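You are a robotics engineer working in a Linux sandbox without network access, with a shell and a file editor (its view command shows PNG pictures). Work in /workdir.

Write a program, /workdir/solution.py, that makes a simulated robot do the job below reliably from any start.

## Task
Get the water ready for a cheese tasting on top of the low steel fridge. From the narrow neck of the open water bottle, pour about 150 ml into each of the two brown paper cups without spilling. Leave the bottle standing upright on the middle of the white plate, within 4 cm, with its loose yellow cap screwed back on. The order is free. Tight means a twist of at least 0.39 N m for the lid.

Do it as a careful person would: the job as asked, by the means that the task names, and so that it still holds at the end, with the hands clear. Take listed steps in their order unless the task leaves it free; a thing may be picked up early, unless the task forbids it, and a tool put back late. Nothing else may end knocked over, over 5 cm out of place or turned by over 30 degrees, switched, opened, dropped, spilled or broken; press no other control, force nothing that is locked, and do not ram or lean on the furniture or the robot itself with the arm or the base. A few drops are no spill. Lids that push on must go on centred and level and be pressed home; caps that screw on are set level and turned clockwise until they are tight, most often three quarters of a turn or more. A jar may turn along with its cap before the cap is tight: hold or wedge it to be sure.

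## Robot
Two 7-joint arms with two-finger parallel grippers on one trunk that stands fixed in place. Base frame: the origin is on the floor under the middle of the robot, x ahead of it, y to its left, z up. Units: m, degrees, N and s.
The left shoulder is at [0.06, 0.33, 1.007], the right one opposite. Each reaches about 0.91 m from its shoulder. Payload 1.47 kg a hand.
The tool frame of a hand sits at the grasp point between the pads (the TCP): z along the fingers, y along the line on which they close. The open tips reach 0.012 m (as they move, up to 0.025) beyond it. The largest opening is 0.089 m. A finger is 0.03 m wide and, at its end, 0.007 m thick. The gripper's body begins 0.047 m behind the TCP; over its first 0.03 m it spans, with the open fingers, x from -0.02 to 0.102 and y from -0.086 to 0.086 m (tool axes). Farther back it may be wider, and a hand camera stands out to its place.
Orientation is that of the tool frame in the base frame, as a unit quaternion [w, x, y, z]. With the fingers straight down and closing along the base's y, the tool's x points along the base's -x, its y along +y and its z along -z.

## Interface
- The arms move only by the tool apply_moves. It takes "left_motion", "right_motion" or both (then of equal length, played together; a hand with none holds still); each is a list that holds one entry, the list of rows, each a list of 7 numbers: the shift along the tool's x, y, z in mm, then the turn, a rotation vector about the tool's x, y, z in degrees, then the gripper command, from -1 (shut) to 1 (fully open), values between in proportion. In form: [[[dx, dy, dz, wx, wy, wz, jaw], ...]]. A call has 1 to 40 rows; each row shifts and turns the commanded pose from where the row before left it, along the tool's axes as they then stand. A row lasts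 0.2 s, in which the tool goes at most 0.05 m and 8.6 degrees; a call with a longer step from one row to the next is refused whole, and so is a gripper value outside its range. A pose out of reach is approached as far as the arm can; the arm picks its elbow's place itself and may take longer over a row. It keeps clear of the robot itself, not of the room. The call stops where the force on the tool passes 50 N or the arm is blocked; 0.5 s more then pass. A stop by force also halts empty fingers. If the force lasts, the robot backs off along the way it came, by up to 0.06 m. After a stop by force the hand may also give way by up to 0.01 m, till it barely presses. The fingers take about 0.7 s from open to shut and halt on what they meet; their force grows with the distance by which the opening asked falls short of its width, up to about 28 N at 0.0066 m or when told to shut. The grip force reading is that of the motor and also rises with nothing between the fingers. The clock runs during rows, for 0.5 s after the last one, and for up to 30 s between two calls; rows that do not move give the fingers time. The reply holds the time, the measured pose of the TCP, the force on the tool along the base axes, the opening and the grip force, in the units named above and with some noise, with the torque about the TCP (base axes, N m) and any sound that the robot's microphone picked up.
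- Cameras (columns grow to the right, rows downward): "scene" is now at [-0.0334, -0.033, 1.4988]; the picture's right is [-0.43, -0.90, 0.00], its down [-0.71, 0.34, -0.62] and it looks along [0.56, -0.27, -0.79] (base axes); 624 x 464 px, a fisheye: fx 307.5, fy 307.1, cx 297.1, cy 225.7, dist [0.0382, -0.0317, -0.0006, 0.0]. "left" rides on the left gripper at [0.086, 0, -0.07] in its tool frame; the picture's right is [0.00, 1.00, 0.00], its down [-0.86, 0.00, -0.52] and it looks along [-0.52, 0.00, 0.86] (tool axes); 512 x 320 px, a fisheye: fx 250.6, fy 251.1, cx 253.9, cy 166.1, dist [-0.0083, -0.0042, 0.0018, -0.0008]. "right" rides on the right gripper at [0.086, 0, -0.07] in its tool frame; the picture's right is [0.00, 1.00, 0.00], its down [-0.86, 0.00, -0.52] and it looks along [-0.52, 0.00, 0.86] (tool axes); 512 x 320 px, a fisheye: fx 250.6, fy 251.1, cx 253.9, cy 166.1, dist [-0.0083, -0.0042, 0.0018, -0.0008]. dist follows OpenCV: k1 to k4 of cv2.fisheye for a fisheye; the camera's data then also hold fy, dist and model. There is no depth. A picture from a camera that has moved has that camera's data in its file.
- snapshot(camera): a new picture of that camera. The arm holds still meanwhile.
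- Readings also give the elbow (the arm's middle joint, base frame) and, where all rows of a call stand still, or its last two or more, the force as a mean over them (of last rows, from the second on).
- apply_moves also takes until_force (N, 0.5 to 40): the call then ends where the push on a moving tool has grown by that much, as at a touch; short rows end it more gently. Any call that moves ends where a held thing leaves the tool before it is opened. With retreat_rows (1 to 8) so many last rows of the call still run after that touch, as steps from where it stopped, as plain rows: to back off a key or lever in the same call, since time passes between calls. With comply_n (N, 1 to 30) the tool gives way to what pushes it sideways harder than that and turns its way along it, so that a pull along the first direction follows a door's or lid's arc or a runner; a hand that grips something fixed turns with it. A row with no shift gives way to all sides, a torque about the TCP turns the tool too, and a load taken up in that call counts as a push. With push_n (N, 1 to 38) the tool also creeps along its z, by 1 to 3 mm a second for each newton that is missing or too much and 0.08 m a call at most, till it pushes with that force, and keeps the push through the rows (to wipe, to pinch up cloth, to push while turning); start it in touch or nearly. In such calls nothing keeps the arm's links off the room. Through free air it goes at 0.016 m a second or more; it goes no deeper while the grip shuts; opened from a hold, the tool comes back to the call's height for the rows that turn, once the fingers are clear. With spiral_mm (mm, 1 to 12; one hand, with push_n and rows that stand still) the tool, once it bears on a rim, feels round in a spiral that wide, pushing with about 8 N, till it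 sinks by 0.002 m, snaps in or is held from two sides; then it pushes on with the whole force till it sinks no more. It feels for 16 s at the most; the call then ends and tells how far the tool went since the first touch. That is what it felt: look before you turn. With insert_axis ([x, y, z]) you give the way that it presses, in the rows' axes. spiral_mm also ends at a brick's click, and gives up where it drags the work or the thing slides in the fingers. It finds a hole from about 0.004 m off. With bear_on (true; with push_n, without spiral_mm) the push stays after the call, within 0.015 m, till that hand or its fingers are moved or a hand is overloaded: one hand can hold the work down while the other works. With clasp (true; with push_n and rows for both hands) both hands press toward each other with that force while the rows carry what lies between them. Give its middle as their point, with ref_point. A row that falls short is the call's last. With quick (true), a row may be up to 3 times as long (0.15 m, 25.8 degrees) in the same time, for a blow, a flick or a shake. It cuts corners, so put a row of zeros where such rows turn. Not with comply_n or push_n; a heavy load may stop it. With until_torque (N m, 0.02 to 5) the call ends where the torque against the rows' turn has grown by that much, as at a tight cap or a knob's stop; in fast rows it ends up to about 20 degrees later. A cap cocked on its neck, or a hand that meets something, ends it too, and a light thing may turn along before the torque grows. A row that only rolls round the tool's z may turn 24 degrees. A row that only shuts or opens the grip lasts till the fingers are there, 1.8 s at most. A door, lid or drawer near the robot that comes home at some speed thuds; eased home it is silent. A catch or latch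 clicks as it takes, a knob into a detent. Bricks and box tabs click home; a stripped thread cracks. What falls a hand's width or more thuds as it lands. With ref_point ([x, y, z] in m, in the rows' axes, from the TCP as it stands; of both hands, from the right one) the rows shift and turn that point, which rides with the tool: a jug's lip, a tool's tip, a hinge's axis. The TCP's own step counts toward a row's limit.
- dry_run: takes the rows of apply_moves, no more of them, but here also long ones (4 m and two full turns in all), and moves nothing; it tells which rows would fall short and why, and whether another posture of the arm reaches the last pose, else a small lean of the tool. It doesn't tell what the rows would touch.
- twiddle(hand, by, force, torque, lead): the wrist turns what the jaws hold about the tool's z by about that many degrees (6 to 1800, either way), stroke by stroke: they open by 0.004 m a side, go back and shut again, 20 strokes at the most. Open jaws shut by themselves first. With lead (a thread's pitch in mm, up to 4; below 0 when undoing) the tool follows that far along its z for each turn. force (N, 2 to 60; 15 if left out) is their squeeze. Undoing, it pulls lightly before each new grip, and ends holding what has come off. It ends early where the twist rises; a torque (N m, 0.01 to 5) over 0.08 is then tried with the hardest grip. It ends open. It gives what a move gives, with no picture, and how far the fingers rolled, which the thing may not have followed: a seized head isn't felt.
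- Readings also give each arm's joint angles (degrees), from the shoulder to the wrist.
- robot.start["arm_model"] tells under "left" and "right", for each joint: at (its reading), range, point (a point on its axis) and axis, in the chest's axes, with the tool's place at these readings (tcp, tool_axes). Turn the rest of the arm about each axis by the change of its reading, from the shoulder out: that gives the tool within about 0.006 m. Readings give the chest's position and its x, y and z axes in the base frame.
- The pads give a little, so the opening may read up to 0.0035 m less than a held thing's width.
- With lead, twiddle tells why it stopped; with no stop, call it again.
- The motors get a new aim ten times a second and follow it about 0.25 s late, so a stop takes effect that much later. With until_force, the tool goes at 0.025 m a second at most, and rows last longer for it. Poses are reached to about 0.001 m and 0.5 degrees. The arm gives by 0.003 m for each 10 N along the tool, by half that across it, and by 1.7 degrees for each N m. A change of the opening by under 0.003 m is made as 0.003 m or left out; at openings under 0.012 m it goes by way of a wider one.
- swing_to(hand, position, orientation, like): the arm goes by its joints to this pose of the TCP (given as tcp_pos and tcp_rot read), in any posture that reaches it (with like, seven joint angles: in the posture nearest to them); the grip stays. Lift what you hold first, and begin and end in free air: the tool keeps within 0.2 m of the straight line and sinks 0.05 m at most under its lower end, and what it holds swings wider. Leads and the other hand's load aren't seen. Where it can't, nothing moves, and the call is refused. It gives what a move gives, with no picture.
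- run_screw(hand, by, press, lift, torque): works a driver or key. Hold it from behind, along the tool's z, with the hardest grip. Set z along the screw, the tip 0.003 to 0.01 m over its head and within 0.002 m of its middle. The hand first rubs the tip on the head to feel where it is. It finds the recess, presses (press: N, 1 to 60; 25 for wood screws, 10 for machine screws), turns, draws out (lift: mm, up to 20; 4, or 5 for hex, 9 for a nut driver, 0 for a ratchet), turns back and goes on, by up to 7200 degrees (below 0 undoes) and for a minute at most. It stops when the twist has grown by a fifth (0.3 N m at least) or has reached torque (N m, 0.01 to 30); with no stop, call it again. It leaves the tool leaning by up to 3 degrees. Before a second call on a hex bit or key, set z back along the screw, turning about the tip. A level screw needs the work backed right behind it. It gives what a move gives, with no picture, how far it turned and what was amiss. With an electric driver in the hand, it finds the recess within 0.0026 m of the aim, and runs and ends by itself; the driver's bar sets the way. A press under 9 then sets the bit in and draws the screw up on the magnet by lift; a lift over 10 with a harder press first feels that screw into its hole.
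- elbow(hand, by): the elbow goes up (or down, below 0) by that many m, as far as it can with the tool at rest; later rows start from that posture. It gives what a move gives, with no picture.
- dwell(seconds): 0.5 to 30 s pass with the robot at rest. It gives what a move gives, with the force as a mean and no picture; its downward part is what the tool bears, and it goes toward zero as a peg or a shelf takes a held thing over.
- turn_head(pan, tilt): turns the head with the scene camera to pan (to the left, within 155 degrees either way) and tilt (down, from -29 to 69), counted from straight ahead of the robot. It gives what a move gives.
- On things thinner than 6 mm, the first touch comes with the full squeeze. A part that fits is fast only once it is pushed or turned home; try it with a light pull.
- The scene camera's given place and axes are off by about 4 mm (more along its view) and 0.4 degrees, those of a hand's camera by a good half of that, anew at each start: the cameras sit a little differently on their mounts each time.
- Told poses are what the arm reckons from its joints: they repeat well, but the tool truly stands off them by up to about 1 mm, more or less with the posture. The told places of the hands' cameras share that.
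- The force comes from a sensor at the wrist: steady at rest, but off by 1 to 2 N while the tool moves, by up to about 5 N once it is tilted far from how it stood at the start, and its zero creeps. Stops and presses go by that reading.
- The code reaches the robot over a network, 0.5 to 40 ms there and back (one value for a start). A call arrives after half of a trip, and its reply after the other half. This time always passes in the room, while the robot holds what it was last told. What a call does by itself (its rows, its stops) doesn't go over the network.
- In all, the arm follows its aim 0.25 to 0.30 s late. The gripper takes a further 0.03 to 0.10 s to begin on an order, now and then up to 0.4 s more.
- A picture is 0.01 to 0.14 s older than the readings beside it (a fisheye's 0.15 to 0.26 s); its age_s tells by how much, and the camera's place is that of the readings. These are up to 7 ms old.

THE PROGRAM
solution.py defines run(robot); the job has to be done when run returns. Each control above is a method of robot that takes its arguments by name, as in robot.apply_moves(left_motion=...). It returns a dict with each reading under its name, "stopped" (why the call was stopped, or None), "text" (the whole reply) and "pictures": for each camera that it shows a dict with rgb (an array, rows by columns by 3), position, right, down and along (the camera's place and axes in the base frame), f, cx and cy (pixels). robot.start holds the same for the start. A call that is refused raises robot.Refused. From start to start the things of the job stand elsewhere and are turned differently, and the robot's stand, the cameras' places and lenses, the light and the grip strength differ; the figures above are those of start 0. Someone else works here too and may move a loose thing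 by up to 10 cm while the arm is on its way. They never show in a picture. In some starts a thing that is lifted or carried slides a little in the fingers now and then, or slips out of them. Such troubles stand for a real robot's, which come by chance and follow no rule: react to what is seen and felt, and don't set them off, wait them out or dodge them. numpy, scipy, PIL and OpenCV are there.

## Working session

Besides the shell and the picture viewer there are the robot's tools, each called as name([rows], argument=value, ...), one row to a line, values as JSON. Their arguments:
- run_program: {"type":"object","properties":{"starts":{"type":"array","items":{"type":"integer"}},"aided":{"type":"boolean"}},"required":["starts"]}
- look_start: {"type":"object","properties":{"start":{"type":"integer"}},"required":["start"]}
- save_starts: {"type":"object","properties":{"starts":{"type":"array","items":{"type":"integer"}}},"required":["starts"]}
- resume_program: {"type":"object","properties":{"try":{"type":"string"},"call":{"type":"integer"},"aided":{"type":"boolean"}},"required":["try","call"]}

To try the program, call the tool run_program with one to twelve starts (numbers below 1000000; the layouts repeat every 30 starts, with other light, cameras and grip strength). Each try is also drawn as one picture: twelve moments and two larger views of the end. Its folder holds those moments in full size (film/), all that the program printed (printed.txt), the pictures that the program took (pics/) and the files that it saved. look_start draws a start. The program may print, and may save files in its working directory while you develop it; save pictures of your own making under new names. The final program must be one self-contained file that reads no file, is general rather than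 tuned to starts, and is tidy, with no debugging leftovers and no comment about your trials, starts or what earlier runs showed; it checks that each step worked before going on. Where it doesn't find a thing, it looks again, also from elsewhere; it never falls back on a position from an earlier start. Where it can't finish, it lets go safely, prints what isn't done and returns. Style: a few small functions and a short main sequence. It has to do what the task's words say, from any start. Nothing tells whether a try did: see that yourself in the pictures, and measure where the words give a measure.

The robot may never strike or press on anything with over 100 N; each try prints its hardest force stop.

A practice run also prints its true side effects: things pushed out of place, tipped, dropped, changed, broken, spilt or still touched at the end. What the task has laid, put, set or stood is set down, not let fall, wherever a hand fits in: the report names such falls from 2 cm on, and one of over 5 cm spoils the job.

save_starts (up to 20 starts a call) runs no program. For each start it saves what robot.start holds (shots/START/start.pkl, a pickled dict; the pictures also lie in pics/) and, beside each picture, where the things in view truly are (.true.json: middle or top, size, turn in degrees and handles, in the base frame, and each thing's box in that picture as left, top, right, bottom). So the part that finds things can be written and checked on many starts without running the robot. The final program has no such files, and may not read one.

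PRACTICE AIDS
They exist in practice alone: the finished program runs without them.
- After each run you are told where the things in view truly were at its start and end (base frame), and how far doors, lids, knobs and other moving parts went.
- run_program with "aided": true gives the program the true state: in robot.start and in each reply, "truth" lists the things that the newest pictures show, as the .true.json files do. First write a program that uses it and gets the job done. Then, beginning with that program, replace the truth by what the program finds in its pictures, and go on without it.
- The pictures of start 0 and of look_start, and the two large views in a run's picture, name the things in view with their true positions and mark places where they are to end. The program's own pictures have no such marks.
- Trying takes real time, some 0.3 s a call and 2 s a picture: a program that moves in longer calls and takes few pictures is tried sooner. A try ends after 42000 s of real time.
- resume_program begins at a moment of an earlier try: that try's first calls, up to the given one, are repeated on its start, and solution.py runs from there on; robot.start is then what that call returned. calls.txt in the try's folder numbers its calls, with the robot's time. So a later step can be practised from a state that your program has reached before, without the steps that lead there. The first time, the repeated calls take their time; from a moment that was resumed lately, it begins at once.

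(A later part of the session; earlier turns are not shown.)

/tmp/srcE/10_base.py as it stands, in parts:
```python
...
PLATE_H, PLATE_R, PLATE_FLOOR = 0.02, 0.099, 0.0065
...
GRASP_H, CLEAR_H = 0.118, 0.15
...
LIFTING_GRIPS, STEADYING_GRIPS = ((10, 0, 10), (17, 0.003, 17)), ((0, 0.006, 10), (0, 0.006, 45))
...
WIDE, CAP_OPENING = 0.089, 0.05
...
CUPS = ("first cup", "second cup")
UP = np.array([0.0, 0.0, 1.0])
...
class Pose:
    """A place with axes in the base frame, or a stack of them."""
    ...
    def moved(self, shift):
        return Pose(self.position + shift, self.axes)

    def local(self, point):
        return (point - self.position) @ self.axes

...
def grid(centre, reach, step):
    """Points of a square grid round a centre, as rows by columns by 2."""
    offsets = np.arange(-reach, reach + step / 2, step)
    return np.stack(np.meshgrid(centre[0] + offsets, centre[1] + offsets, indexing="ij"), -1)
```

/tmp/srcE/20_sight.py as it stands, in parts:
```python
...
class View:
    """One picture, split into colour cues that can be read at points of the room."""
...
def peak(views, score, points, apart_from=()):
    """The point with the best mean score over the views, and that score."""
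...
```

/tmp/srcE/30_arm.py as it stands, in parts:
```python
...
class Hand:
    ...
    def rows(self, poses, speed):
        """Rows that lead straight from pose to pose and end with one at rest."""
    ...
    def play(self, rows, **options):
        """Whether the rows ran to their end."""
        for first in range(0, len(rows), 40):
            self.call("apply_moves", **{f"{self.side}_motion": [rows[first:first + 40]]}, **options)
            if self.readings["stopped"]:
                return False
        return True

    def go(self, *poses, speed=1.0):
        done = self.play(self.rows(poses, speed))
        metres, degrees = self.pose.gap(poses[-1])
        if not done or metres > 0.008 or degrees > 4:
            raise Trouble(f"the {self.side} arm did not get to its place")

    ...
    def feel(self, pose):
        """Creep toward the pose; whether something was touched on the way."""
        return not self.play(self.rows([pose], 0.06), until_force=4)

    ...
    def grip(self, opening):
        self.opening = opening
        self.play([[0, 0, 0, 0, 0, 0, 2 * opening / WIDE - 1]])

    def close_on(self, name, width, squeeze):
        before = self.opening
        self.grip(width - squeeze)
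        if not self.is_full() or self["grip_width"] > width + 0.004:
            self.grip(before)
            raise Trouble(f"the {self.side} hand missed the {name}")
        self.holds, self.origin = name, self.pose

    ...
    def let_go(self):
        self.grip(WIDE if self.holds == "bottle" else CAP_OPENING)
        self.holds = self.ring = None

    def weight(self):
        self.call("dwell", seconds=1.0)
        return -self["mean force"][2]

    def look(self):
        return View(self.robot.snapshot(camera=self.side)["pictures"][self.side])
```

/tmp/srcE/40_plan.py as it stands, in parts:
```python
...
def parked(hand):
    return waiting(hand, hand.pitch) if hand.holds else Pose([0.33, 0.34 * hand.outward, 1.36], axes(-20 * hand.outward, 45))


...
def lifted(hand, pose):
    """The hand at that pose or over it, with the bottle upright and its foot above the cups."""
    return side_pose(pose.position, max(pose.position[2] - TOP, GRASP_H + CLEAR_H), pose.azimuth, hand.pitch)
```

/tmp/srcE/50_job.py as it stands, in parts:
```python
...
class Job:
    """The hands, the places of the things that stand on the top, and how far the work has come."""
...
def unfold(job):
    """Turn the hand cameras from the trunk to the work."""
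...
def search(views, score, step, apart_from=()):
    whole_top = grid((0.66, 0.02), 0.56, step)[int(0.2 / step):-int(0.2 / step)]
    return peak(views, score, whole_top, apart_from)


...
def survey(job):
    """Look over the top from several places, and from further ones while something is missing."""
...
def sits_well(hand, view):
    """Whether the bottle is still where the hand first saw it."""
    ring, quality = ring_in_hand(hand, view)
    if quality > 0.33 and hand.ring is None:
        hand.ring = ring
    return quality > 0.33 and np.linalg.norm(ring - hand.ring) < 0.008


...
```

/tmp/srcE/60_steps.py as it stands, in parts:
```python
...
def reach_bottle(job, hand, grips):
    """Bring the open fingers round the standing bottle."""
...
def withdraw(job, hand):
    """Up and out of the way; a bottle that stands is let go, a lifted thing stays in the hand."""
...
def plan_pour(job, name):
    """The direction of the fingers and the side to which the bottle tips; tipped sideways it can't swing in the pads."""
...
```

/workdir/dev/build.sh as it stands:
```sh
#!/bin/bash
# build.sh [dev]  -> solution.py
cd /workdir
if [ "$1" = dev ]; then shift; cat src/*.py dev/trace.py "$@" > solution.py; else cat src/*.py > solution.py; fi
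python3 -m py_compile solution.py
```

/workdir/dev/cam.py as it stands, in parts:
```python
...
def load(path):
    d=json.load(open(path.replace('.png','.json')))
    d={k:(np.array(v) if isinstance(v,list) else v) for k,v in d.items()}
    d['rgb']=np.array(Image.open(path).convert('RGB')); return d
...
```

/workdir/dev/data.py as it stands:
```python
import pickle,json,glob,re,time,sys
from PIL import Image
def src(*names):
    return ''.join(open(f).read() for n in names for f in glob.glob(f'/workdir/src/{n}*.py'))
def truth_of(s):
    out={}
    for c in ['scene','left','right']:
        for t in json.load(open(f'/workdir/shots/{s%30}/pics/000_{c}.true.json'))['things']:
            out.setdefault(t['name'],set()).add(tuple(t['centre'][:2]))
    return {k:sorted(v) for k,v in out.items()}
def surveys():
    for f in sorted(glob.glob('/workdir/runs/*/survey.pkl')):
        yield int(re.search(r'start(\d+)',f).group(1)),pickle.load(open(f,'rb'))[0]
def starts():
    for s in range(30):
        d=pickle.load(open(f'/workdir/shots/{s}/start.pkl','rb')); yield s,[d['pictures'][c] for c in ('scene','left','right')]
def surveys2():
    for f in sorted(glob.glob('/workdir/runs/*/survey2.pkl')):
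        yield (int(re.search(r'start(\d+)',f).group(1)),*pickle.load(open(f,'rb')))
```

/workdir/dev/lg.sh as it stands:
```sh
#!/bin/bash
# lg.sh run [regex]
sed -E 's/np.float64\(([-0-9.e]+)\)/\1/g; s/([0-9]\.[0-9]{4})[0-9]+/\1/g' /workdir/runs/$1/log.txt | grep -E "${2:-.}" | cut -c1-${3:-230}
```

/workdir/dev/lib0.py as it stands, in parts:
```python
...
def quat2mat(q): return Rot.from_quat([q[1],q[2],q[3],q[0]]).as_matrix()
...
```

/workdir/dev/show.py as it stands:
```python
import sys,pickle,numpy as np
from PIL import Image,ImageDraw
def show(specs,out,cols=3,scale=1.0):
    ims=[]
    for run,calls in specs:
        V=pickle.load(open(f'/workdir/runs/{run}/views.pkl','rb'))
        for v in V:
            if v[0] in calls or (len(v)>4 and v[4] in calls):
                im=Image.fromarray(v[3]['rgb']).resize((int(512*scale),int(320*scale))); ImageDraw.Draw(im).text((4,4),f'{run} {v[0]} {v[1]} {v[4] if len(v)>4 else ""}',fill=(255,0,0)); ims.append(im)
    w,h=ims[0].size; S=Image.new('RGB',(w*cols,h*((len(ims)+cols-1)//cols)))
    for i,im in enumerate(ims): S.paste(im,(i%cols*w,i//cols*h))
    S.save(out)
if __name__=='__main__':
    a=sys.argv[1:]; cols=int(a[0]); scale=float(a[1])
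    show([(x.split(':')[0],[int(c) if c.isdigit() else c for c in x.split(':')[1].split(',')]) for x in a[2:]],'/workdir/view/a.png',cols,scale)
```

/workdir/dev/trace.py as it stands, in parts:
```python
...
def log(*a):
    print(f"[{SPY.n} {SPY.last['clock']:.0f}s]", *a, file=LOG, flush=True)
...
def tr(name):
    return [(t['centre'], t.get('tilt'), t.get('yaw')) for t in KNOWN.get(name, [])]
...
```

```bash
cd /workdir && cat > /tmp/s1.py <<'EOF'
import sys; sys.path.insert(0,'dev')
from data import *
from lib0 import quat2mat
exec(src('10'))
np.set_printoptions(precision=1,suppress=True,linewidth=200)
for f in sorted(glob.glob('runs/016_start*/views.pkl')):
    out=[]; ref=None
    for v in pickle.load(open(f,'rb')):
        r=v[2]; b=[t for t in r.get('truth',[]) if t['name']=='water bottle']
        if not b: continue
        for h in ('left','right'):
            pose=Pose(r[h+'_tcp_pos'],quat2mat(r[h+'_tcp_rot']))
            if 0.045<r[h+'_grip_width']<0.06 and r[h+'_finger_force']>3 and np.linalg.norm(pose.position-b[0]['centre'])<0.07:
                loc=pose.local(np.array(b[0]['centre']))*1000
                if v[4]=='grip_bottle': ref=loc; last=None; out.append('\n  grip %s %s @%d:'%(h[0],loc[[0,2]],r['clock']))
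                elif ref is not None:
                    d=(loc-ref)[[0,2]]
                    if last is None or np.abs(d-last).max()>1.6: out.append('%ds %s%s t%d'%(r['clock'],v[4][:5],d.round().astype(int),b[0]['tilt'])); last=d
                    else: out.append('.')
    print(f.split('/')[1],' '.join(out))
EOF
python3 /tmp/s1.py; python3 dev/show.py 3 1 016_start62:54,63,76 016_start7:73,82,94
```

```text
016_start11 
  grip l [-12.5  -1.2] @40: 49s stand[-1  1] t0 . . . 
  grip r [-12.1   0.1] @82: 101s fill_[1 0] t45 120s fill_[-2  1] t40 128s surve[-7  1] t8 . . . . . . . 
  grip r [-12.4  -0.4] @171: 190s fill_[1 1] t46 . . . . . . . . . . . . .
016_start20 
  grip r [-10.8   6.3] @41: 58s fill_[0 1] t46 . . . . . . . . . . . . . 
  grip r [-17.8  12.9] @223: 226s seat_[0 0] t0 . . .
016_start61 
  grip r [-11.1   4.2] @40: 59s fill_[0 0] t45 . . . . . . . . . . . . . 
  grip r [-17.1   4.5] @230: 232s seat_[0 0] t1 . . .
016_start62 
  grip l [-11.5  -1.5] @39: 48s stand[-1  2] t2 
  grip r [-13.1   7.2] @82: 101s fill_[-6 -1] t40 . . .
016_start63 
  grip r [-13.4   5.5] @40: 58s fill_[-1  1] t40 . . . . . . . . . . . . . 
  grip r [-17.8   7.9] @225: 227s seat_[0 0] t0 . . .
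016_start68 
  grip r [-13.6   8.7] @41: 58s fill_[0 0] t40 . . . . . . . . 130s stand[-13   4] t5 . . 
  grip r [-11.7   1.8] @156: 175s fill_[-2  0] t46 . . . . . 258s surve[-4  0] t6 . . . . 272s stand[-10   1] t2 . . 
  grip r [-11.9   3.8] @299: 319s fill_[-3 -2] t45 . . 352s surve[-11  -3] t6 . . . . . . . 
  grip r [-10.9   4.9] @395: 414s fill_[-1  4] t44 . . . . . . 
  grip r [-17.6   7. ] @604: 607s seat_[0 0] t1 . . .
016_start7 
  grip r [-13.6   7.8] @42: 59s fill_[-3  0] t39 . 87s surve[-11   2] t7 . . . . 
  grip r [-11.    4.3] @132: 149s fill_[-22   9] t33 156s surve[-24   9] t16 . . . .
016_start70 
  grip r [-9.8  6.3] @39: 57s fill_[-1  0] t46 . . . . . . . . . . . . 
  grip r [-18.3  12.6] @211: 214s seat_[ 0 -1] t1 . . 
  grip r [-17.5   7. ] @286: 306s cap_h[ 0 -1] t0
016_start72 
  grip l [-12.3  -0.2] @40: 50s stand[-2  0] t1 . . . 
  grip r [-11.6   4.9] @83: 101s fill_[0 1] t45 . . . 163s fill_[-1  5] t43 . . 205s surve[-9  5] t11 . . . . . . . 
  grip r [-11.3   3.6] @247: 267s fill_[-1 -1] t43 . . . . . . . 
  grip r [-17.9   7.6] @338: 341s seat_[0 0] t0 345s cap_h[0 2] t1 . .
016_start77 
  grip l [-12.2   3.8] @41: 51s stand[-12   1] t4 . . . 
  grip r [-12.9  12.5] @90: 110s fill_[0 0] t41 . . . 169s fill_[-7  1] t38 . . . . . 198s stand[-8  2] t1 . . 
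  grip r [-12.   12.3] @227: 246s fill_[-3 -1] t40 . . 294s fill_[-6  0] t36 . . . 
  grip r [-16.8  12.7] @357: 360s seat_[0 0] t1 . . 400s cap_h[ 0 -2] t0 448s stand[ 5 -4] t5 . .
016_start81 
  grip r [-12.1   9.4] @41: 60s fill_[-4  1] t37 . . . . . 82s stand[-11   2] t1 . . 
  grip r [-11.7   2.9] @108: 127s fill_[-10   1] t42 . . . . . . . . 
  grip r [-11.6   4.7] @177: 197s fill_[-3  0] t45 . 230s fill_[-3  3] t42 238s surve[-14   3] t7 . . . . 254s stand[-24   5] t3 . . 
  grip r [-12.    4.4] @279: 299s fill_[-1  0] t45 . . . . 372s fill_[-1  2] t40 . . . . . . . . 
  grip r [-13.4  10.6] @423: 441s fill_[-2 -1] t40 . . . . . . . 
  grip r [-18.2  11.9] @512: 515s seat_[0 0] t1 . . .
016_start89 
  grip r [-14.6   4.2] @41: 61s fill_[-5  1] t39 . . . . . . . . . . . . . 
  grip r [-17.5   4.4] @231: 234s seat_[0 0] t1 . . 273s cap_h[ 1 -2] t0
```

View /workdir/view/a.png

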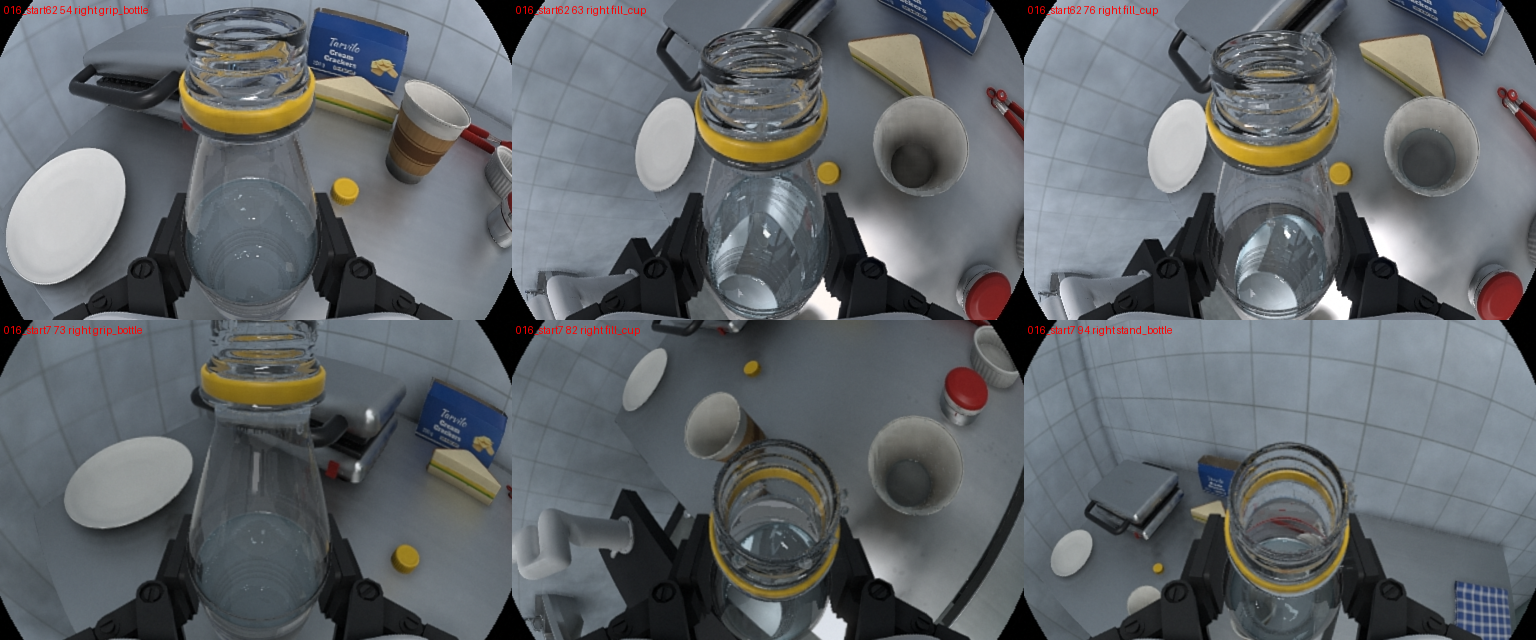

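```bash
cd /workdir && dev/lg.sh 016_start11 | awk -F'[][ ]' '$3+0>=300 && $3+0<=395' | cut -c1-300; echo; dev/lg.sh 016_start68 . 330| awk -F'[][ ]' '$3+0>=436 && $3+0<=606' | grep -v ring_in; echo;  dev/lg.sh 016_start70 . 330| awk -F'[][ ]' '$3+0>=210 && $3+0<=310' | grep -v ring_in
```

```text
[146 301s] fill_cup WEIGHT ml 130 served 154
[147 301s] choose left (array([0.715, 0.07 ]), 52) az -2 gap 31 spare 54 from [  4. -51.  -9. 107.  10.  82. -22.]
[150 306s] locate cap [0.712  0.0715] 0.67 guess [0.715 0.07 ] [([0.71, 0.07, 0.876], 0, -90.0)]
[152 308s] locate cap [0.712 0.07 ] 0.82 guess [0.715 0.07 ] [([0.71, 0.07, 0.876], 0, -90.0)]
[153 312s] feel False left [0.7069, 0.0702, 0.9007] F [-0.4, -0.3, 0.7] w 0.05 0.1 q [  3.  32.  23.  98. -62.  26.  69.]
[154 314s] close_on left [0.7069, 0.0701, 0.9009] F [-0.5, -0.2, 1.0] w 0.0315 21.2 q [  3.  32.  23.  98. -62.  26.  69.]
[155 319s] take_cap [([0.533, 0.34, 1.334], 0, -108.0)]
[156 319s] ring_in_hand right moved [-3.5 -0.3 -0.9] q 0.63 swing 0 w 0.0555 [([0.529, -0.34, 1.347], 2, 155.0)]
[156 319s] room_to_grip [44. 31. 25. 26. 40. 57. 79. 94. 94. -1. 11. 36. 61. 78. 88. 18. 36. 57. 73. 61. 37. 39.]
[157 319s] choose right (array([0.508, 0.324]), 0.0065) az 56 gap 60 spare 17 from [ 31. -41. -25. 127.  19.  14. -36.]
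[161 330s] locate plate [0.5095 0.3225] 0.56 guess [0.508 0.324] [([0.505, 0.322, 0.88], 0, 81.0)]
[163 336s] apply_moves ["stopped in row 20 (right hand): the force on the tool changed by as much as was asked; the commanded pose now lies on the row's line, as far along as the tool got"]
[163 336s] feel True right [0.5091, 0.3227, 0.9964] F [-0.5, 0.6, -0.2] w 0.0555 18.0 q [ 69.  49. -24.  91.  -8. -39.  23.]
[164 337s] let_go right [0.5091, 0.3226, 0.9964] F [-0.6, 0.3, 0.1] w 0.0887 0.1 q [ 69.  49. -24.  91.  -8. -39.  23.] [([0.533, 0.34, 1.334], 0, -108.0)] [([0.508, 0.325, 0.983], 0, -169.0)]
[167 344s] park right [ 123.   48. -175.  103.   48.  103.  -53.]
[167 344s] stand_bottle [([0.508, 0.325, 0.983], 0, -169.0)]
[167 344s] choose RAISED Trouble('there is no free way for the right arm')
[167 344s] steady_bottle RAISED Trouble('there is no free way for the right arm')
[168 344s] park left [-19. -13.   6.  79.  21.  80. -29.]
[169 352s] swing_to []
[169 352s] swing right [0.3301, -0.3404, 1.3597] F [-0.3, 0.4, 0.1] w 0.0887 0.0 q [ -8. -49.  -6. 106.  19.  84. -29.]
[169 352s] park right [ -8. -49.  -6. 106.  19.  84. -29.]
[182 363s] find_things {'first cup': ([0.582, -0.056], 1.7), 'second cup': ([0.514, -0.296], 1.56), 'plate': ([0.508, 0.324], 1.36), 'bottle': ([1.02, 0.05], 0.36)}
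[195 376s] find_things {'first cup': ([0.582, -0.052], 1.41), 'second cup': ([0.514, -0.296], 1.58), 'plate': ([0.508, 0.324], 1.4), 'bottle': ([1.02, 0.095], 0.41)}
[208 391s] find_things {'first cup': ([0.58, -0.058], 1.77), 'second cup': ([0.512, -0.296], 1.85), 'plate': ([0.508, 0.324], 1.28), 'bottle': ([0.515, 0.325], 0.47)}
[208 391s] survey RAISED Trouble("the bottle can't be found")
[209 391s] park left [-46. -14.  26.  78.  29.  84. -34.]
[210 391s] park right [ -5. -49.  -7. 106.  16.  84. -28.]

[219 439s] take_cap [([0.534, 0.341, 1.336], 0, -89.0)]
[220 439s] room_to_grip [44. -3. -2. 14. 34. 56. 73. -4.  1. 15. 31.  2. 23. 48.]
[221 439s] choose right (array([0.532, 0.244]), 0.0065) az 51 gap 43 spare 18 from [ 32. -41. -26. 126.  19.  15. -36.]
[225 448s] locate plate [0.5275 0.2485] 0.5 guess [0.532 0.244] [([0.526, 0.241, 0.88], 0, 65.0)]
[227 455s] apply_moves ["stopped in row 19 (right hand): the force on the tool changed by as much as was asked; the commanded pose now lies on the row's line, as far along as the tool got"]
[227 455s] feel True right [0.5312, 0.2439, 0.9969] F [-4.2, -0.7, -0.1] w 0.0557 16.1 q [ 76.  45. -37. 105.  -9. -46.  31.]
[228 456s] let_go right [0.5312, 0.2438, 0.997] F [-4.4, -1.0, -0.3] w 0.0888 0.0 q [ 76.  45. -37. 105.  -9. -46.  31.] [([0.535, 0.341, 1.336], 0, -89.0)] [([0.539, 0.252, 0.983], 0, 155.0)]
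[231 463s] park right [  74.  -30.  -29.   65.  150.  -95. -172.]
[231 463s] stand_bottle [([0.539, 0.252, 0.983], 0, 155.0)]
[231 463s] choose RAISED Trouble('there is no free way for the right arm')
[231 463s] steady_bottle RAISED Trouble('there is no free way for the right arm')
[232 463s] park left [ -6. -12.  -3.  78.  17.  80. -27.]
[232 463s] swing_to REFUSED it found no way there; nothing moved
[233 465s] swing right [0.3302, -0.3397, 1.3591] F [-2.7, -1.0, -0.5] w 0.0888 0.0 q [  74.  -31.  -28.   67.  150.  -94. -172.]
[233 465s] park right [  74.  -31.  -28.   67.  150.  -94. -172.]
[246 476s] find_things {'first cup': ([0.808, -0.124], 1.96), 'second cup': ([0.542, -0.092], 1.64), 'plate': ([0.532, 0.244], 1.16), 'bottle': ([0.54, 0.255], 1.03)}
[246 476s] survey front 0.422 clutter 607
[247 476s] choose left (array([0.482, 0.01 ]), 52) az -17 gap 46 spare 38 from [-15. -12.   4.  79.  20.  81. -28.]
[250 490s] apply_moves ["stopped in row 20 (left hand): the force on the tool changed by as much as was asked; the commanded pose now lies on the row's line, as far along as the tool got"]
[250 490s] feel True left [0.4774, 0.012, 0.9006] F [0.0, -0.4, 0.9] w 0.0317 21.8 q [-57. -19. 100. 143.  14.   0.  18.]
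[251 491s] let_go left [0.4774, 0.012, 0.9006] F [0.1, -0.5, 0.4] w 0.0496 0.1 q [-57. -19. 100. 143.  14.   0.  18.] [([0.481, 0.012, 0.876], 0, -86.0)] [([0.539, 0.252, 0.983], 0, 155.0)]
[254 496s] park left [ -1. -50.  -8. 107.  14.  83. -25.]
[255 496s] choose left (array([0.482, 0.01 ]), 52) az -17 gap 46 spare 38 from [ -1. -50.  -8. 107.  14.  83. -25.]
[258 501s] locate cap [0.4835 0.0115] 0.69 guess [0.482 0.01 ] [([0.481, 0.012, 0.876], 0, -86.0)]
[260 503s] locate cap [0.482 0.01 ] 0.8 guess [0.482 0.01 ] [([0.481, 0.012, 0.876], 0, -86.0)]
[261 507s] feel False left [0.4766, 0.0103, 0.9001] F [0.3, -0.5, 0.4] w 0.0496 0.1 q [-57. -20. 101. 143.  14.  -1.  18.]
[262 508s] close_on left [0.4766, 0.0103, 0.9002] F [0.4, -0.5, 0.6] w 0.0317 22.0 q [-57. -20. 101. 143.  14.  -1.  18.]
[263 514s] take_cap [([0.533, 0.34, 1.336], 1, -89.0)]
[263 514s] choose RAISED Trouble('there is no free way for the right arm')
[263 514s] steady_bottle RAISED Trouble('there is no free way for the right arm')
[264 514s] park left [-15. -13.   4.  79.  20.  80. -28.]
[264 514s] swing_to REFUSED it found no way there; nothing moved
[265 515s] swing right [0.3295, -0.3402, 1.3605] F [-2.7, -0.5, -0.9] w 0.0888 0.0 q [  76.  -31.  -28.   67.  148.  -95. -170.]
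[265 515s] park right [  76.  -31.  -28.   67.  148.  -95. -170.]
[278 527s] find_things {'first cup': ([0.808, -0.124], 1.96), 'second cup': ([0.542, -0.09], 1.64), 'plate': ([0.532, 0.244], 1.17), 'bottle': ([0.54, 0.255], 0.95)}
[287 538s] apply_moves ['right hand out of reach, approached as far as the arm can: row 3 (row 3: joint 1, 6 at its end (1 is at the shoulder); short by 0.011 m and 1.0 degrees)']
[287 538s] GO FAILED survey [0.047 3.844] [ 0.48 -0.1   1.33] right [0.4792, -0.1474, 1.3278] F [-2.6, -1.1, -1.3] w 0.0888 0.2 q [ 175.  -24.  -96.   41.  118.  -94. -149.]
[287 538s] survey RAISED Trouble('the right arm did not get to its place')
[288 538s] park left [-31. -13.  16.  79.  24.  82. -31.]
[289 539s] apply_moves ['right hand out of reach, approached as far as the arm can: row 1 (row 1: joint 1, 6 at its end (1 is at the shoulder); short by 0.029 m and 0.0 degrees)']
[290 545s] swing_to []
[290 545s] swing right [0.3303, -0.3396, 1.3598] F [-3.0, -0.9, -1.1] w 0.0888 0.0 q [-40. -48.   1. 104.  39.  95. -45.]
[290 545s] park right [-40. -48.   1. 104.  39.  95. -45.]
[303 557s] find_things {'first cup': ([0.806, -0.124], 1.98), 'second cup': ([0.542, -0.09], 1.67), 'plate': ([0.532, 0.244], 1.19), 'bottle': ([0.54, 0.255], 1.12)}
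[303 557s] survey front 0.422 clutter 607
[304 557s] choose left (array([0.482, 0.07 ]), 52) az -52 gap 34 spare 34 from [-39. -14.  22.  78.  27.  83. -33.]
[307 570s] apply_moves ["stopped in row 20 (left hand): the force on the tool changed by as much as was asked; the commanded pose now lies on the row's line, as far along as the tool got"]
[307 570s] feel True left [0.4798, 0.074, 0.9006] F [0.7, -0.3, 0.4] w 0.0312 16.8 q [-22.  -5.  55. 142.  76.  15. -87.]
[308 571s] let_go left [0.4795, 0.0741, 0.9012] F [0.7, -0.3, 0.3] w 0.0504 0.1 q [-22.  -5.  55. 142.  77.  15. -88.] [([0.481, 0.073, 0.876], 0, -128.0)] [([0.539, 0.252, 0.983], 0, 155.0)]
[311 576s] park left [-33. -48.   0. 105.  34.  92. -42.]
[312 576s] choose left (array([0.482, 0.07 ]), 52) az -42 gap 35 spare 34 from [-33. -48.   0. 105.  34.  92. -42.]
[315 580s] locate cap [0.482  0.0715] 0.73 guess [0.482 0.07 ] [([0.481, 0.073, 0.876], 0, -128.0)]
[317 582s] locate cap [0.4805 0.0715] 0.81 guess [0.482 0.07 ] [([0.481, 0.073, 0.876], 0, -128.0)]
[318 586s] feel False left [0.4773, 0.0749, 0.9024] F [0.7, -0.2, 0.4] w 0.0504 0.1 q [-45. -17.  80. 142.  87.  17. -82.]
[319 588s] close_on left [0.4773, 0.0749, 0.9025] F [0.7, 0.0, 0.6] w 0.0317 21.9 q [-45. -17.  80. 142.  87.  17. -82.]
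[320 593s] take_cap [([0.532, 0.337, 1.334], 0, -106.0)]
[321 593s] choose right 0 az 20 gap 33 spare 16 from [-29. -48.  -1. 105.  32.  90. -40.]
[324 599s] locate bottle [0.5385 0.2535] 0.97 guess [0.54  0.255] [([0.539, 0.252, 0.983], 0, 155.0)]
[326 601s] locate bottle [0.5385 0.2535] 0.87 guess [0.54  0.255] [([0.539, 0.252, 0.983], 0, 155.0)]
[328 604s] close_on right [0.5358, 0.2466, 1.0006] F [-3.8, -1.0, 0.4] w 0.0557 21.1 q [  18.   36.   32.   96.  131.   39. -160.]
[329 604s] steady_bottle
[330 604s] choose left None az -49 gap 29 spare 60 from [-47. -15.  27.  79.  30.  84. -34.]

[95 212s] close_on right [0.5542, 0.2366, 1.0012] F [-0.5, -0.5, 0.4] w 0.0547 16.8 q [  69.   39.  -36.   98.  141.   63. -134.]
[96 212s] steady_bottle
[97 212s] choose left None az -50 gap 29 spare 60 from [-36. -13.  20.  78.  26.  82. -32.]
[99 214s] locate neck [0.556 0.248] 0.71 guess [0.556 0.242] [([0.557, 0.248, 0.983], 1, 144.0)]
[99 214s] locate cap [0.5226 0.2804] 0.75 guess [0.5226 0.2819] [([0.523, 0.281, 1.141], 1, -125.0)]
[101 219s] apply_moves ["stopped in row 8 (left hand): the force on the tool changed by as much as was asked; the commanded pose now lies on the row's line, as far along as the tool got"]
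[101 219s] feel True left [0.5522, 0.2529, 1.1137] F [-0.6, 0.3, 0.0] w 0.0314 21.8 q [-25. -16.  20. 119.  42.  59. -72.]
[102 219s] cap_height 7.4 [([0.557, 0.249, 1.089], 0, -125.0)]
[103 219s] cap_height 7.4 [([0.557, 0.249, 1.089], 0, -125.0)]
[104 220s] let_go left [0.5522, 0.2529, 1.1136] F [-0.5, 0.6, -0.7] w 0.0506 0.0 q [-25. -16.  20. 119.  42.  59. -72.] [([0.557, 0.249, 1.089], 0, -125.0)] [([0.557, 0.249, 0.983], 0, 146.0)]
[104 220s] seat_cap
[107 245s] twiddle ['fingers rolled: 231.0', 'strokes: 3', 'stopped: the twist at the wrist rose to the torque asked for']
[108 249s] apply_moves ['left hand out of reach, approached as far as the arm can: row 16 (row 16: joint 7 at its end (1 is at the shoulder); short by 0.0 m and 8.0 degrees)']
[108 249s] GO FAILED screw_cap [ 0.002 56.412] [0.556  0.2484 1.1445] left [0.5566, 0.249, 1.1431] F [-0.3, 0.4, 0.1] w 0.0506 0.0 q [ -29.   75.  139.   72.  -87.  140. -175.]
[108 249s] screw_cap RAISED Trouble('the left arm did not get to its place')
[109 250s] apply_moves ['left hand out of reach, approached as far as the arm can: row 1 (row 1: joint 7 at its end (1 is at the shoulder); short by 0.021 m and 1.0 degrees)']
[110 253s] swing_to []
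[110 253s] swing left [0.3296, 0.3403, 1.3601] F [-0.7, 0.6, -0.8] w 0.0506 0.1 q [-11. -49.  -6. 106.  20.  84. -31.]
[110 253s] park left [-11. -49.  -6. 106.  20.  84. -31.]
[111 255s] let_go right [0.5542, 0.2365, 1.0008] F [-0.4, -0.2, -0.3] w 0.089 0.1 q [  69.   39.  -36.   98.  141.   64. -134.] [([0.557, 0.248, 1.086], 0, -28.0)] [([0.557, 0.248, 0.983], 0, 146.0)]
[114 261s] park right [  8. -51. -10. 107.   7.  81. -20.]
[127 273s] find_things {'first cup': ([0.69, -0.13], 1.93), 'second cup': ([0.53, -0.23], 1.62), 'plate': ([0.556, 0.244], 1.53), 'bottle': ([0.555, 0.25], 2.5)}
[127 273s] survey front 0.418 clutter 565
[128 273s] choose right 0 az 20 gap 43 spare 33 from [  7. -51. -10. 107.   8.  81. -20.]
[131 281s] locate bottle [0.5535 0.2425] 0.99 guess [0.555 0.25 ] [([0.557, 0.248, 0.983], 0, 146.0)]
[133 282s] locate bottle [0.558  0.2485] 0.82 guess [0.555 0.25 ] [([0.557, 0.248, 0.983], 0, 146.0)]
[135 287s] close_on right [0.5558, 0.2423, 1.0005] F [-0.6, -0.2, -0.1] w 0.0541 15.9 q [  59.   35.  -21.   97.  140.   55. -141.]
[136 287s] steady_bottle
[139 305s] twiddle ['fingers rolled: 1.0', 'strokes: 2', 'stopped: the twist at the wrist rose to the torque asked for']
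[141 306s] cap_height 4.2 [([0.557, 0.248, 1.086], 0, -32.0)]
[141 306s] screw_cap [([0.557, 0.248, 1.086], 0, -32.0)] [([0.557, 0.248, 0.983], 0, 148.0)]
```

```bash
cd /workdir && python3 dev/show.py 4 0.9 016_start11:171,173,175,177,179,181,182,208
```

```text
(no output)
```

View /workdir/view/a.png

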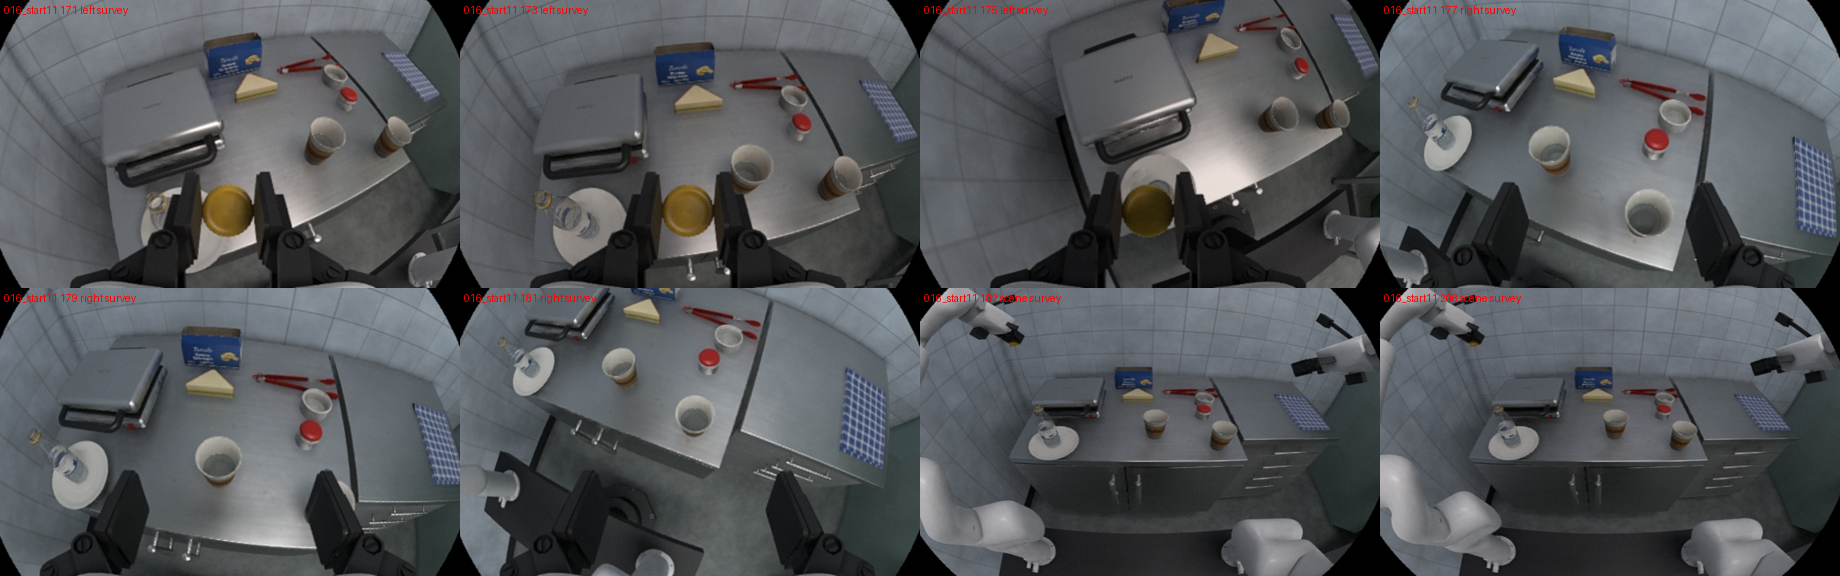

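```bash
cd /workdir && cat > /tmp/s2.py <<'EOF'
import sys; sys.path.insert(0,'dev')
from data import *
exec(src('10','20','30','40','50'))
np.set_printoptions(precision=2,suppress=True,linewidth=200)
for run,lo,hi,xy in (('016_start11',170,183,(0.508,0.325)),('016_start11',184,196,(0.508,0.325)),('016_start11',197,209,(0.508,0.325)),('016_start68',234,247,(0.539,0.252)),('016_start68',266,279,(0.539,0.252))):
    V=[v for v in pickle.load(open(f'runs/{run}/views.pkl','rb')) if lo<=v[0]<=hi]; W=[View(v[3]) for v in V]
    sc=partial(bottle_score,foot=PLATE_FLOOR)
    print(run,[v[1][0] for v in V],'at truth',np.array([sc(w,np.array(xy)) for w in W]),'own peak',np.array([peak([w],sc,grid(xy,0.01,0.001))[1] for w in W]))
    for name,S in (('all',W),('right+head',W[3:])):
        p,q=search(S,sc,0.005); print('   ',name,p.round(3).tolist(),round(q/0.28,2))
EOF
python3 /tmp/s2.py
cat > dev/x1.py <<'EOF'
def _run(robot):
    job = Job(robot); unfold(job); survey(job); hand = job.right
    global LIFTING_GRIPS
    if job.places['bottle'][0] < 0.6:
        reach_bottle(job, hand, ((10, 0, 10),)); base = hand.pose; bare = hand.weight()
        for h in (0.108, 0.128, 0.140, 0.150, 0.160, 0.170):
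            p = base.moved((h - GRASP_H) * UP); hand.go(p, speed=0.4); out = []
            for o in (0.054, 0.036):
                hand.grip(o); out += [hand['grip_width'], hand['finger_force']]
            hand.play(hand.rows([p.moved(0.012 * UP)], 0.3)); w = hand.weight() - bare; hand.look()
            log('HEIGHT', h, out, 'weight', round(w, 2), hand['grip_width'], hand['finger_force'], tr('water bottle'))
            hand.play(hand.rows([p.moved(0.001 * UP)], 0.3)); hand.grip(0.075)
        hand.grip(WIDE); withdraw(job, hand)
        return
    reach_bottle(job, hand, ((17, 0.003, 17),)); hand.go(hand.pose.moved(-0.012 * UP), speed=0.4)
    hand.close_on('bottle', 0.064, 0.026); sits_well(hand, hand.look()); del job.places['bottle']; job.in_bottle = 400
    hand.go(hand.origin.moved(0.02 * UP), speed=0.3); sits_well(hand, hand.look())
    withdraw(job, hand); sits_well(hand, hand.look())
    for name in CUPS:
        (upright, peering, *_), stance = plan_pour(job, name)
        for pose in (upright, peering, upright, parked(hand)):
            hand.go(pose, speed=0.7); sits_well(hand, hand.look())
    hand.go(lifted(hand, hand.origin), speed=0.7); sits_well(hand, hand.look())
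    hand.go(hand.origin.moved(0.06 * UP), speed=0.5); hand.feel(hand.origin.moved(-0.02 * UP)); hand.let_go(); withdraw(job, hand)
EOF
dev/build.sh dev dev/x1.py
```

```text
016_start11 ['l', 'l', 'l', 'r', 'r', 'r', 's'] at truth [ 0.53  0.72 -0.   -0.18 -0.35 -0.14 -0.38] own peak [ 0.71  0.83  0.21  0.02  0.72 -0.02  0.6 ]
    all [1.02, 0.05] 0.36
    right+head [0.515, 0.34] 0.79
016_start11 ['l', 'l', 'l', 'r', 'r', 'r', 's'] at truth [-0.44  0.58 -0.24 -0.37 -0.27 -0.21 -0.37] own peak [-0.22  0.76  0.27  0.27  0.82  0.16  0.62]
    all [1.02, 0.095] 0.41
    right+head [0.515, 0.335] 0.86
016_start11 ['l', 'l', 'l', 'r', 'r', 'r', 's'] at truth [ 0.8   0.8  -0.21 -0.18 -0.26 -0.21 -0.38] own peak [0.83 0.87 0.22 0.   0.25 0.04 0.63]
    all [0.515, 0.325] 0.47
    right+head [0.655, -0.19] 0.9
016_start68 ['l', 'l', 'l', 'r', 'r', 'r', 's'] at truth [ 0.34  0.8   0.24 -0.16  0.34  0.04 -0.09] own peak [0.42 0.82 0.29 0.55 0.89 0.57 0.05]
    all [0.54, 0.255] 1.03
    right+head [0.545, 0.26] 1.25
016_start68 ['l', 'l', 'l', 'r', 'r', 'r', 's'] at truth [ 0.42  0.71  0.15  0.1   0.2  -0.11 -0.12] own peak [0.47 0.8  0.28 0.59 0.9  0.56 0.05]
    all [0.54, 0.255] 0.95
    right+head [0.54, 0.26] 1.21
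```

run_program(starts=[61,7,81], aided=true)

```text
start 61: the program ran to its end; ended at 93 s after 77 calls; force stops 0; side effects: water bottle broken; picture: runs/017_start61/film.png
truly, at the start (base frame, m): water bottle middle [0.522, 0.086, 0.976], turned -18.0 degrees; paper cup middle [0.663, 0.03, 0.926], turned -153.0 degrees; paper cup middle [0.459, -0.28, 0.926], turned -147.0 degrees; tasting plate middle [0.463, 0.288, 0.88], turned 163.0 degrees; dial middle [0.642, -0.22, 0.918], turned to 0.0 degrees (shut 0.0, open 355.0); kitchen timer middle [0.642, -0.22, 0.887], turned -90.0 degrees
truly, at the end (base frame, m): water bottle middle [0.518, 0.093, 0.976], turned -14.0 degrees; paper cup middle [0.663, 0.03, 0.926], turned -153.0 degrees; paper cup middle [0.459, -0.28, 0.926], turned -147.0 degrees; tasting plate middle [0.463, 0.288, 0.88], turned 163.0 degrees
truly, parts that move: dial turns from 0 (shut) to 355 (open) degrees: 0 at the start, 0 to 0 on the way, 0 at the end; sandwich press switch turns from -7 (shut) to 7 (open) degrees: -7 at the start, -7 to -7 on the way, -7 at the end; sandwich press lid turns from 0 (shut) to 100 (open) degrees: -0 at the start, -0 to -0 on the way, -0 at the end

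start 7: the program ran to its end; ended at 94 s after 59 calls; force stops 0; side effects: water bottle broken; picture: runs/017_start7/film.png
truly, at the start (base frame, m): water bottle middle [0.767, -0.015, 0.976], turned -90.0 degrees; paper cup middle [0.536, -0.03, 0.926], turned -110.0 degrees; paper cup middle [0.612, -0.256, 0.926], turned -112.0 degrees; tasting plate middle [0.535, 0.416, 0.88], turned 5.0 degrees
truly, at the end (base frame, m): water bottle middle [0.777, -0.01, 0.977], turned -95.0 degrees; paper cup middle [0.536, -0.03, 0.926], turned -110.0 degrees; paper cup middle [0.612, -0.256, 0.926], turned -112.0 degrees; tasting plate middle [0.535, 0.416, 0.88], turned 5.0 degrees
truly, parts that move: dial turns from 0 (shut) to 355 (open) degrees: 0 at the start, 0 to 0 on the way, 0 at the end; sandwich press lid turns from 0 (shut) to 100 (open) degrees: -0 at the start, -0 to -0 on the way, -0 at the end; sandwich press switch turns from -7 (shut) to 7 (open) degrees: -7 at the start, -7 to -7 on the way, -7 at the end

start 81: the program ran to its end; ended at 95 s after 59 calls; force stops 0; side effects: water bottle broken; picture: runs/017_start81/film.png
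truly, at the start (base frame, m): water bottle middle [0.771, 0.097, 0.976], turned 137.0 degrees; paper cup middle [0.713, -0.092, 0.926], turned 138.0 degrees; paper cup middle [0.579, -0.325, 0.926], turned 118.0 degrees; tasting plate middle [0.525, 0.287, 0.88], turned 179.0 degrees
truly, at the end (base frame, m): water bottle middle [0.775, 0.095, 0.977], turned 138.0 degrees; paper cup middle [0.713, -0.092, 0.926], turned 138.0 degrees; paper cup middle [0.579, -0.325, 0.926], turned 118.0 degrees; tasting plate middle [0.525, 0.287, 0.88], turned 179.0 degrees
truly, parts that move: sandwich press lid turns from 0 (shut) to 100 (open) degrees: -0 at the start, -0 to -0 on the way, -0 at the end; dial turns from 0 (shut) to 355 (open) degrees: 0 at the start, 0 to 0 on the way, 0 at the end; sandwich press switch turns from -7 (shut) to 7 (open) degrees: -7 at the start, -7 to -7 on the way, -7 at the end
```

```bash
cd /workdir; dev/lg.sh 017_start61 'HEIGHT|apply|end real'; for s in 7 81; do dev/lg.sh 017_start$s 'ring_in|close_on|apply|end real|feel' | cut -c1-150; done; python3 dev/show.py 6 0.6 017_start61:_run
```

```text
[31 45s] HEIGHT 0.108 [0.058, 14.5, 0.0547, 23.8] weight 4.15 0.0547 23.6 [([0.519, 0.091, 0.987], 1, -16.0)]
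[39 54s] HEIGHT 0.128 [0.0572, 9.4, 0.0536, 24.8] weight 4.12 0.0536 24.6 [([0.519, 0.091, 0.988], 0, -17.0)]
[44 59s] apply_moves ['heard: crack']
[47 61s] HEIGHT 0.14 [0.0569, 7.2, 0.0533, 25.8] weight 4.14 0.0529 25.2 [([0.519, 0.093, 0.987], 1, -16.0)]
[55 69s] HEIGHT 0.15 [0.0562, 5.7, 0.0518, 26.8] weight 4.19 0.0518 26.8 [([0.519, 0.093, 0.987], 0, -15.0)]
[63 76s] HEIGHT 0.16 [0.0536, 0.4, 0.0464, 27.8] weight 4.15 0.0464 28.0 [([0.519, 0.092, 0.988], 0, -14.0)]
[71 85s] HEIGHT 0.17 [0.054, 0.0, 0.0421, 16.8] weight 4.23 0.0421 17.9 [([0.519, 0.094, 0.989], 0, -14.0)]
[77 93s] end real 203
[26 40s] close_on right [0.7666, -0.0188, 0.9802] F [-0.9, 0.9, 1.9] w 0.0528 27.4 q [  32.   36.  -12.   87.  131.   24. -132.]
[27 40s] ring_in_hand right first [ 6.2 -3.4  8.7] q 0.6 swing 0 w 0.0528 [([0.77, -0.016, 0.977], 0, -93.0)]
[28 41s] apply_moves ['heard: crack']
[29 41s] ring_in_hand right moved [ 0.6  0.5 -0.3] q 0.61 swing 0 w 0.0493 [([0.77, -0.017, 0.994], 0, -94.0)]
[33 47s] ring_in_hand right moved [ 1.   0.8 -0.3] q 0.63 swing 0 w 0.048 [([0.535, -0.339, 1.356], 0, -112.0)]
[36 52s] ring_in_hand right moved [-0.7  0.1 -0.6] q 0.67 swing 0 w 0.0477 [([0.507, -0.221, 1.133], 0, -92.0)]
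[38 55s] ring_in_hand right moved [-0.7 -0.2 -0.6] q 0.66 swing 0 w 0.0477 [([0.503, -0.223, 1.098], 40, -92.0)]
[40 57s] ring_in_hand right moved [-1.   0.8 -0.9] q 0.66 swing 0 w 0.0477 [([0.507, -0.222, 1.133], 0, -91.0)]
[42 60s] ring_in_hand right moved [-0.7  0.1 -0.9] q 0.67 swing 0 w 0.0477 [([0.533, -0.339, 1.355], 1, -114.0)]
[45 66s] ring_in_hand right moved [-6.2  0.5 -5.4] q 0.75 swing 0 w 0.0477 [([0.425, -0.045, 1.131], 3, -67.0)]
[47 69s] ring_in_hand right moved [-6.5  0.1 -5.1] q 0.75 swing 0 w 0.0477 [([0.42, -0.049, 1.095], 38, -69.0)]
[49 72s] ring_in_hand right moved [-6.5  0.3 -5.7] q 0.75 swing 0 w 0.0477 [([0.427, -0.047, 1.129], 2, -67.0)]
[51 75s] ring_in_hand right moved [-5.8  0.1 -5.4] q 0.74 swing 0 w 0.0477 [([0.533, -0.341, 1.35], 3, -114.0)]
[53 80s] ring_in_hand right moved [-5.8  0.5 -5.7] q 0.72 swing 0 w 0.0477 [([0.769, -0.016, 1.129], 3, -95.0)]
[55 87s] apply_moves ["stopped in row 23 (right hand): the force on the tool changed by as much as was asked; the commanded pose now lies on the row's
[55 87s] feel True right [0.7676, -0.0184, 0.9931] F [0.2, 0.9, -2.7] w 0.0477 26.4 q [  32.   35.  -12.   86.  129.   23. -129.]
[59 94s] end real 234
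[26 40s] close_on right [0.7671, 0.0958, 0.9802] F [-1.0, -0.1, 1.8] w 0.0536 27.5 q [-107.  -72.  113.   77.   12.   -0.   54.]
[27 40s] ring_in_hand right first [ 6.8 -1.3  7.8] q 0.66 swing 0 w 0.0536 [([0.772, 0.096, 0.977], 0, 138.0)]
[28 41s] apply_moves ['heard: crack']
[29 41s] ring_in_hand right moved [ 0.5  0.1 -0. ] q 0.67 swing 0 w 0.0512 [([0.773, 0.096, 0.995], 0, 138.0)]
[33 48s] ring_in_hand right moved [-4.1  0.8 -4.2] q 0.75 swing 0 w 0.0504 [([0.535, -0.339, 1.354], 2, 155.0)]
[36 54s] ring_in_hand right moved [-3.4  0.6 -4.8] q 0.76 swing 0 w 0.0504 [([0.613, -0.033, 1.131], 2, 165.0)]
[38 56s] ring_in_hand right moved [-3.4  0.1 -5.1] q 0.72 swing 0 w 0.0504 [([0.61, -0.033, 1.095], 39, 165.0)]
[40 59s] ring_in_hand right moved [-4.1  0.8 -4.2] q 0.75 swing 0 w 0.0504 [([0.614, -0.034, 1.131], 2, 165.0)]
[42 62s] ring_in_hand right moved [-4.1  0.6 -4.2] q 0.75 swing 0 w 0.0504 [([0.533, -0.338, 1.354], 2, 155.0)]
[45 67s] ring_in_hand right moved [-3.4  0.8 -4.5] q 0.75 swing 0 w 0.0504 [([0.468, -0.306, 1.131], 2, -175.0)]
[47 70s] ring_in_hand right moved [-3.1  0.1 -4.5] q 0.74 swing 0 w 0.0504 [([0.462, -0.308, 1.096], 39, -175.0)]
[49 72s] ring_in_hand right moved [-3.4  0.6 -4.5] q 0.74 swing 0 w 0.0504 [([0.468, -0.306, 1.131], 2, -175.0)]
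[51 75s] ring_in_hand right moved [-3.8  0.8 -4.5] q 0.75 swing 0 w 0.0504 [([0.534, -0.339, 1.354], 2, 154.0)]
[53 80s] ring_in_hand right moved [-4.1  0.1 -4.2] q 0.74 swing 0 w 0.0504 [([0.769, 0.097, 1.13], 2, 138.0)]
[55 88s] apply_moves ["stopped in row 27 (right hand): the force on the tool changed by as much as was asked; the commanded pose now lies on the row's
[55 88s] feel True right [0.7668, 0.0951, 0.985] F [0.3, -0.1, -2.1] w 0.0504 28.5 q [-107.  -72.  113.   77.   13.    0.   53.]
[59 95s] end real 240
```

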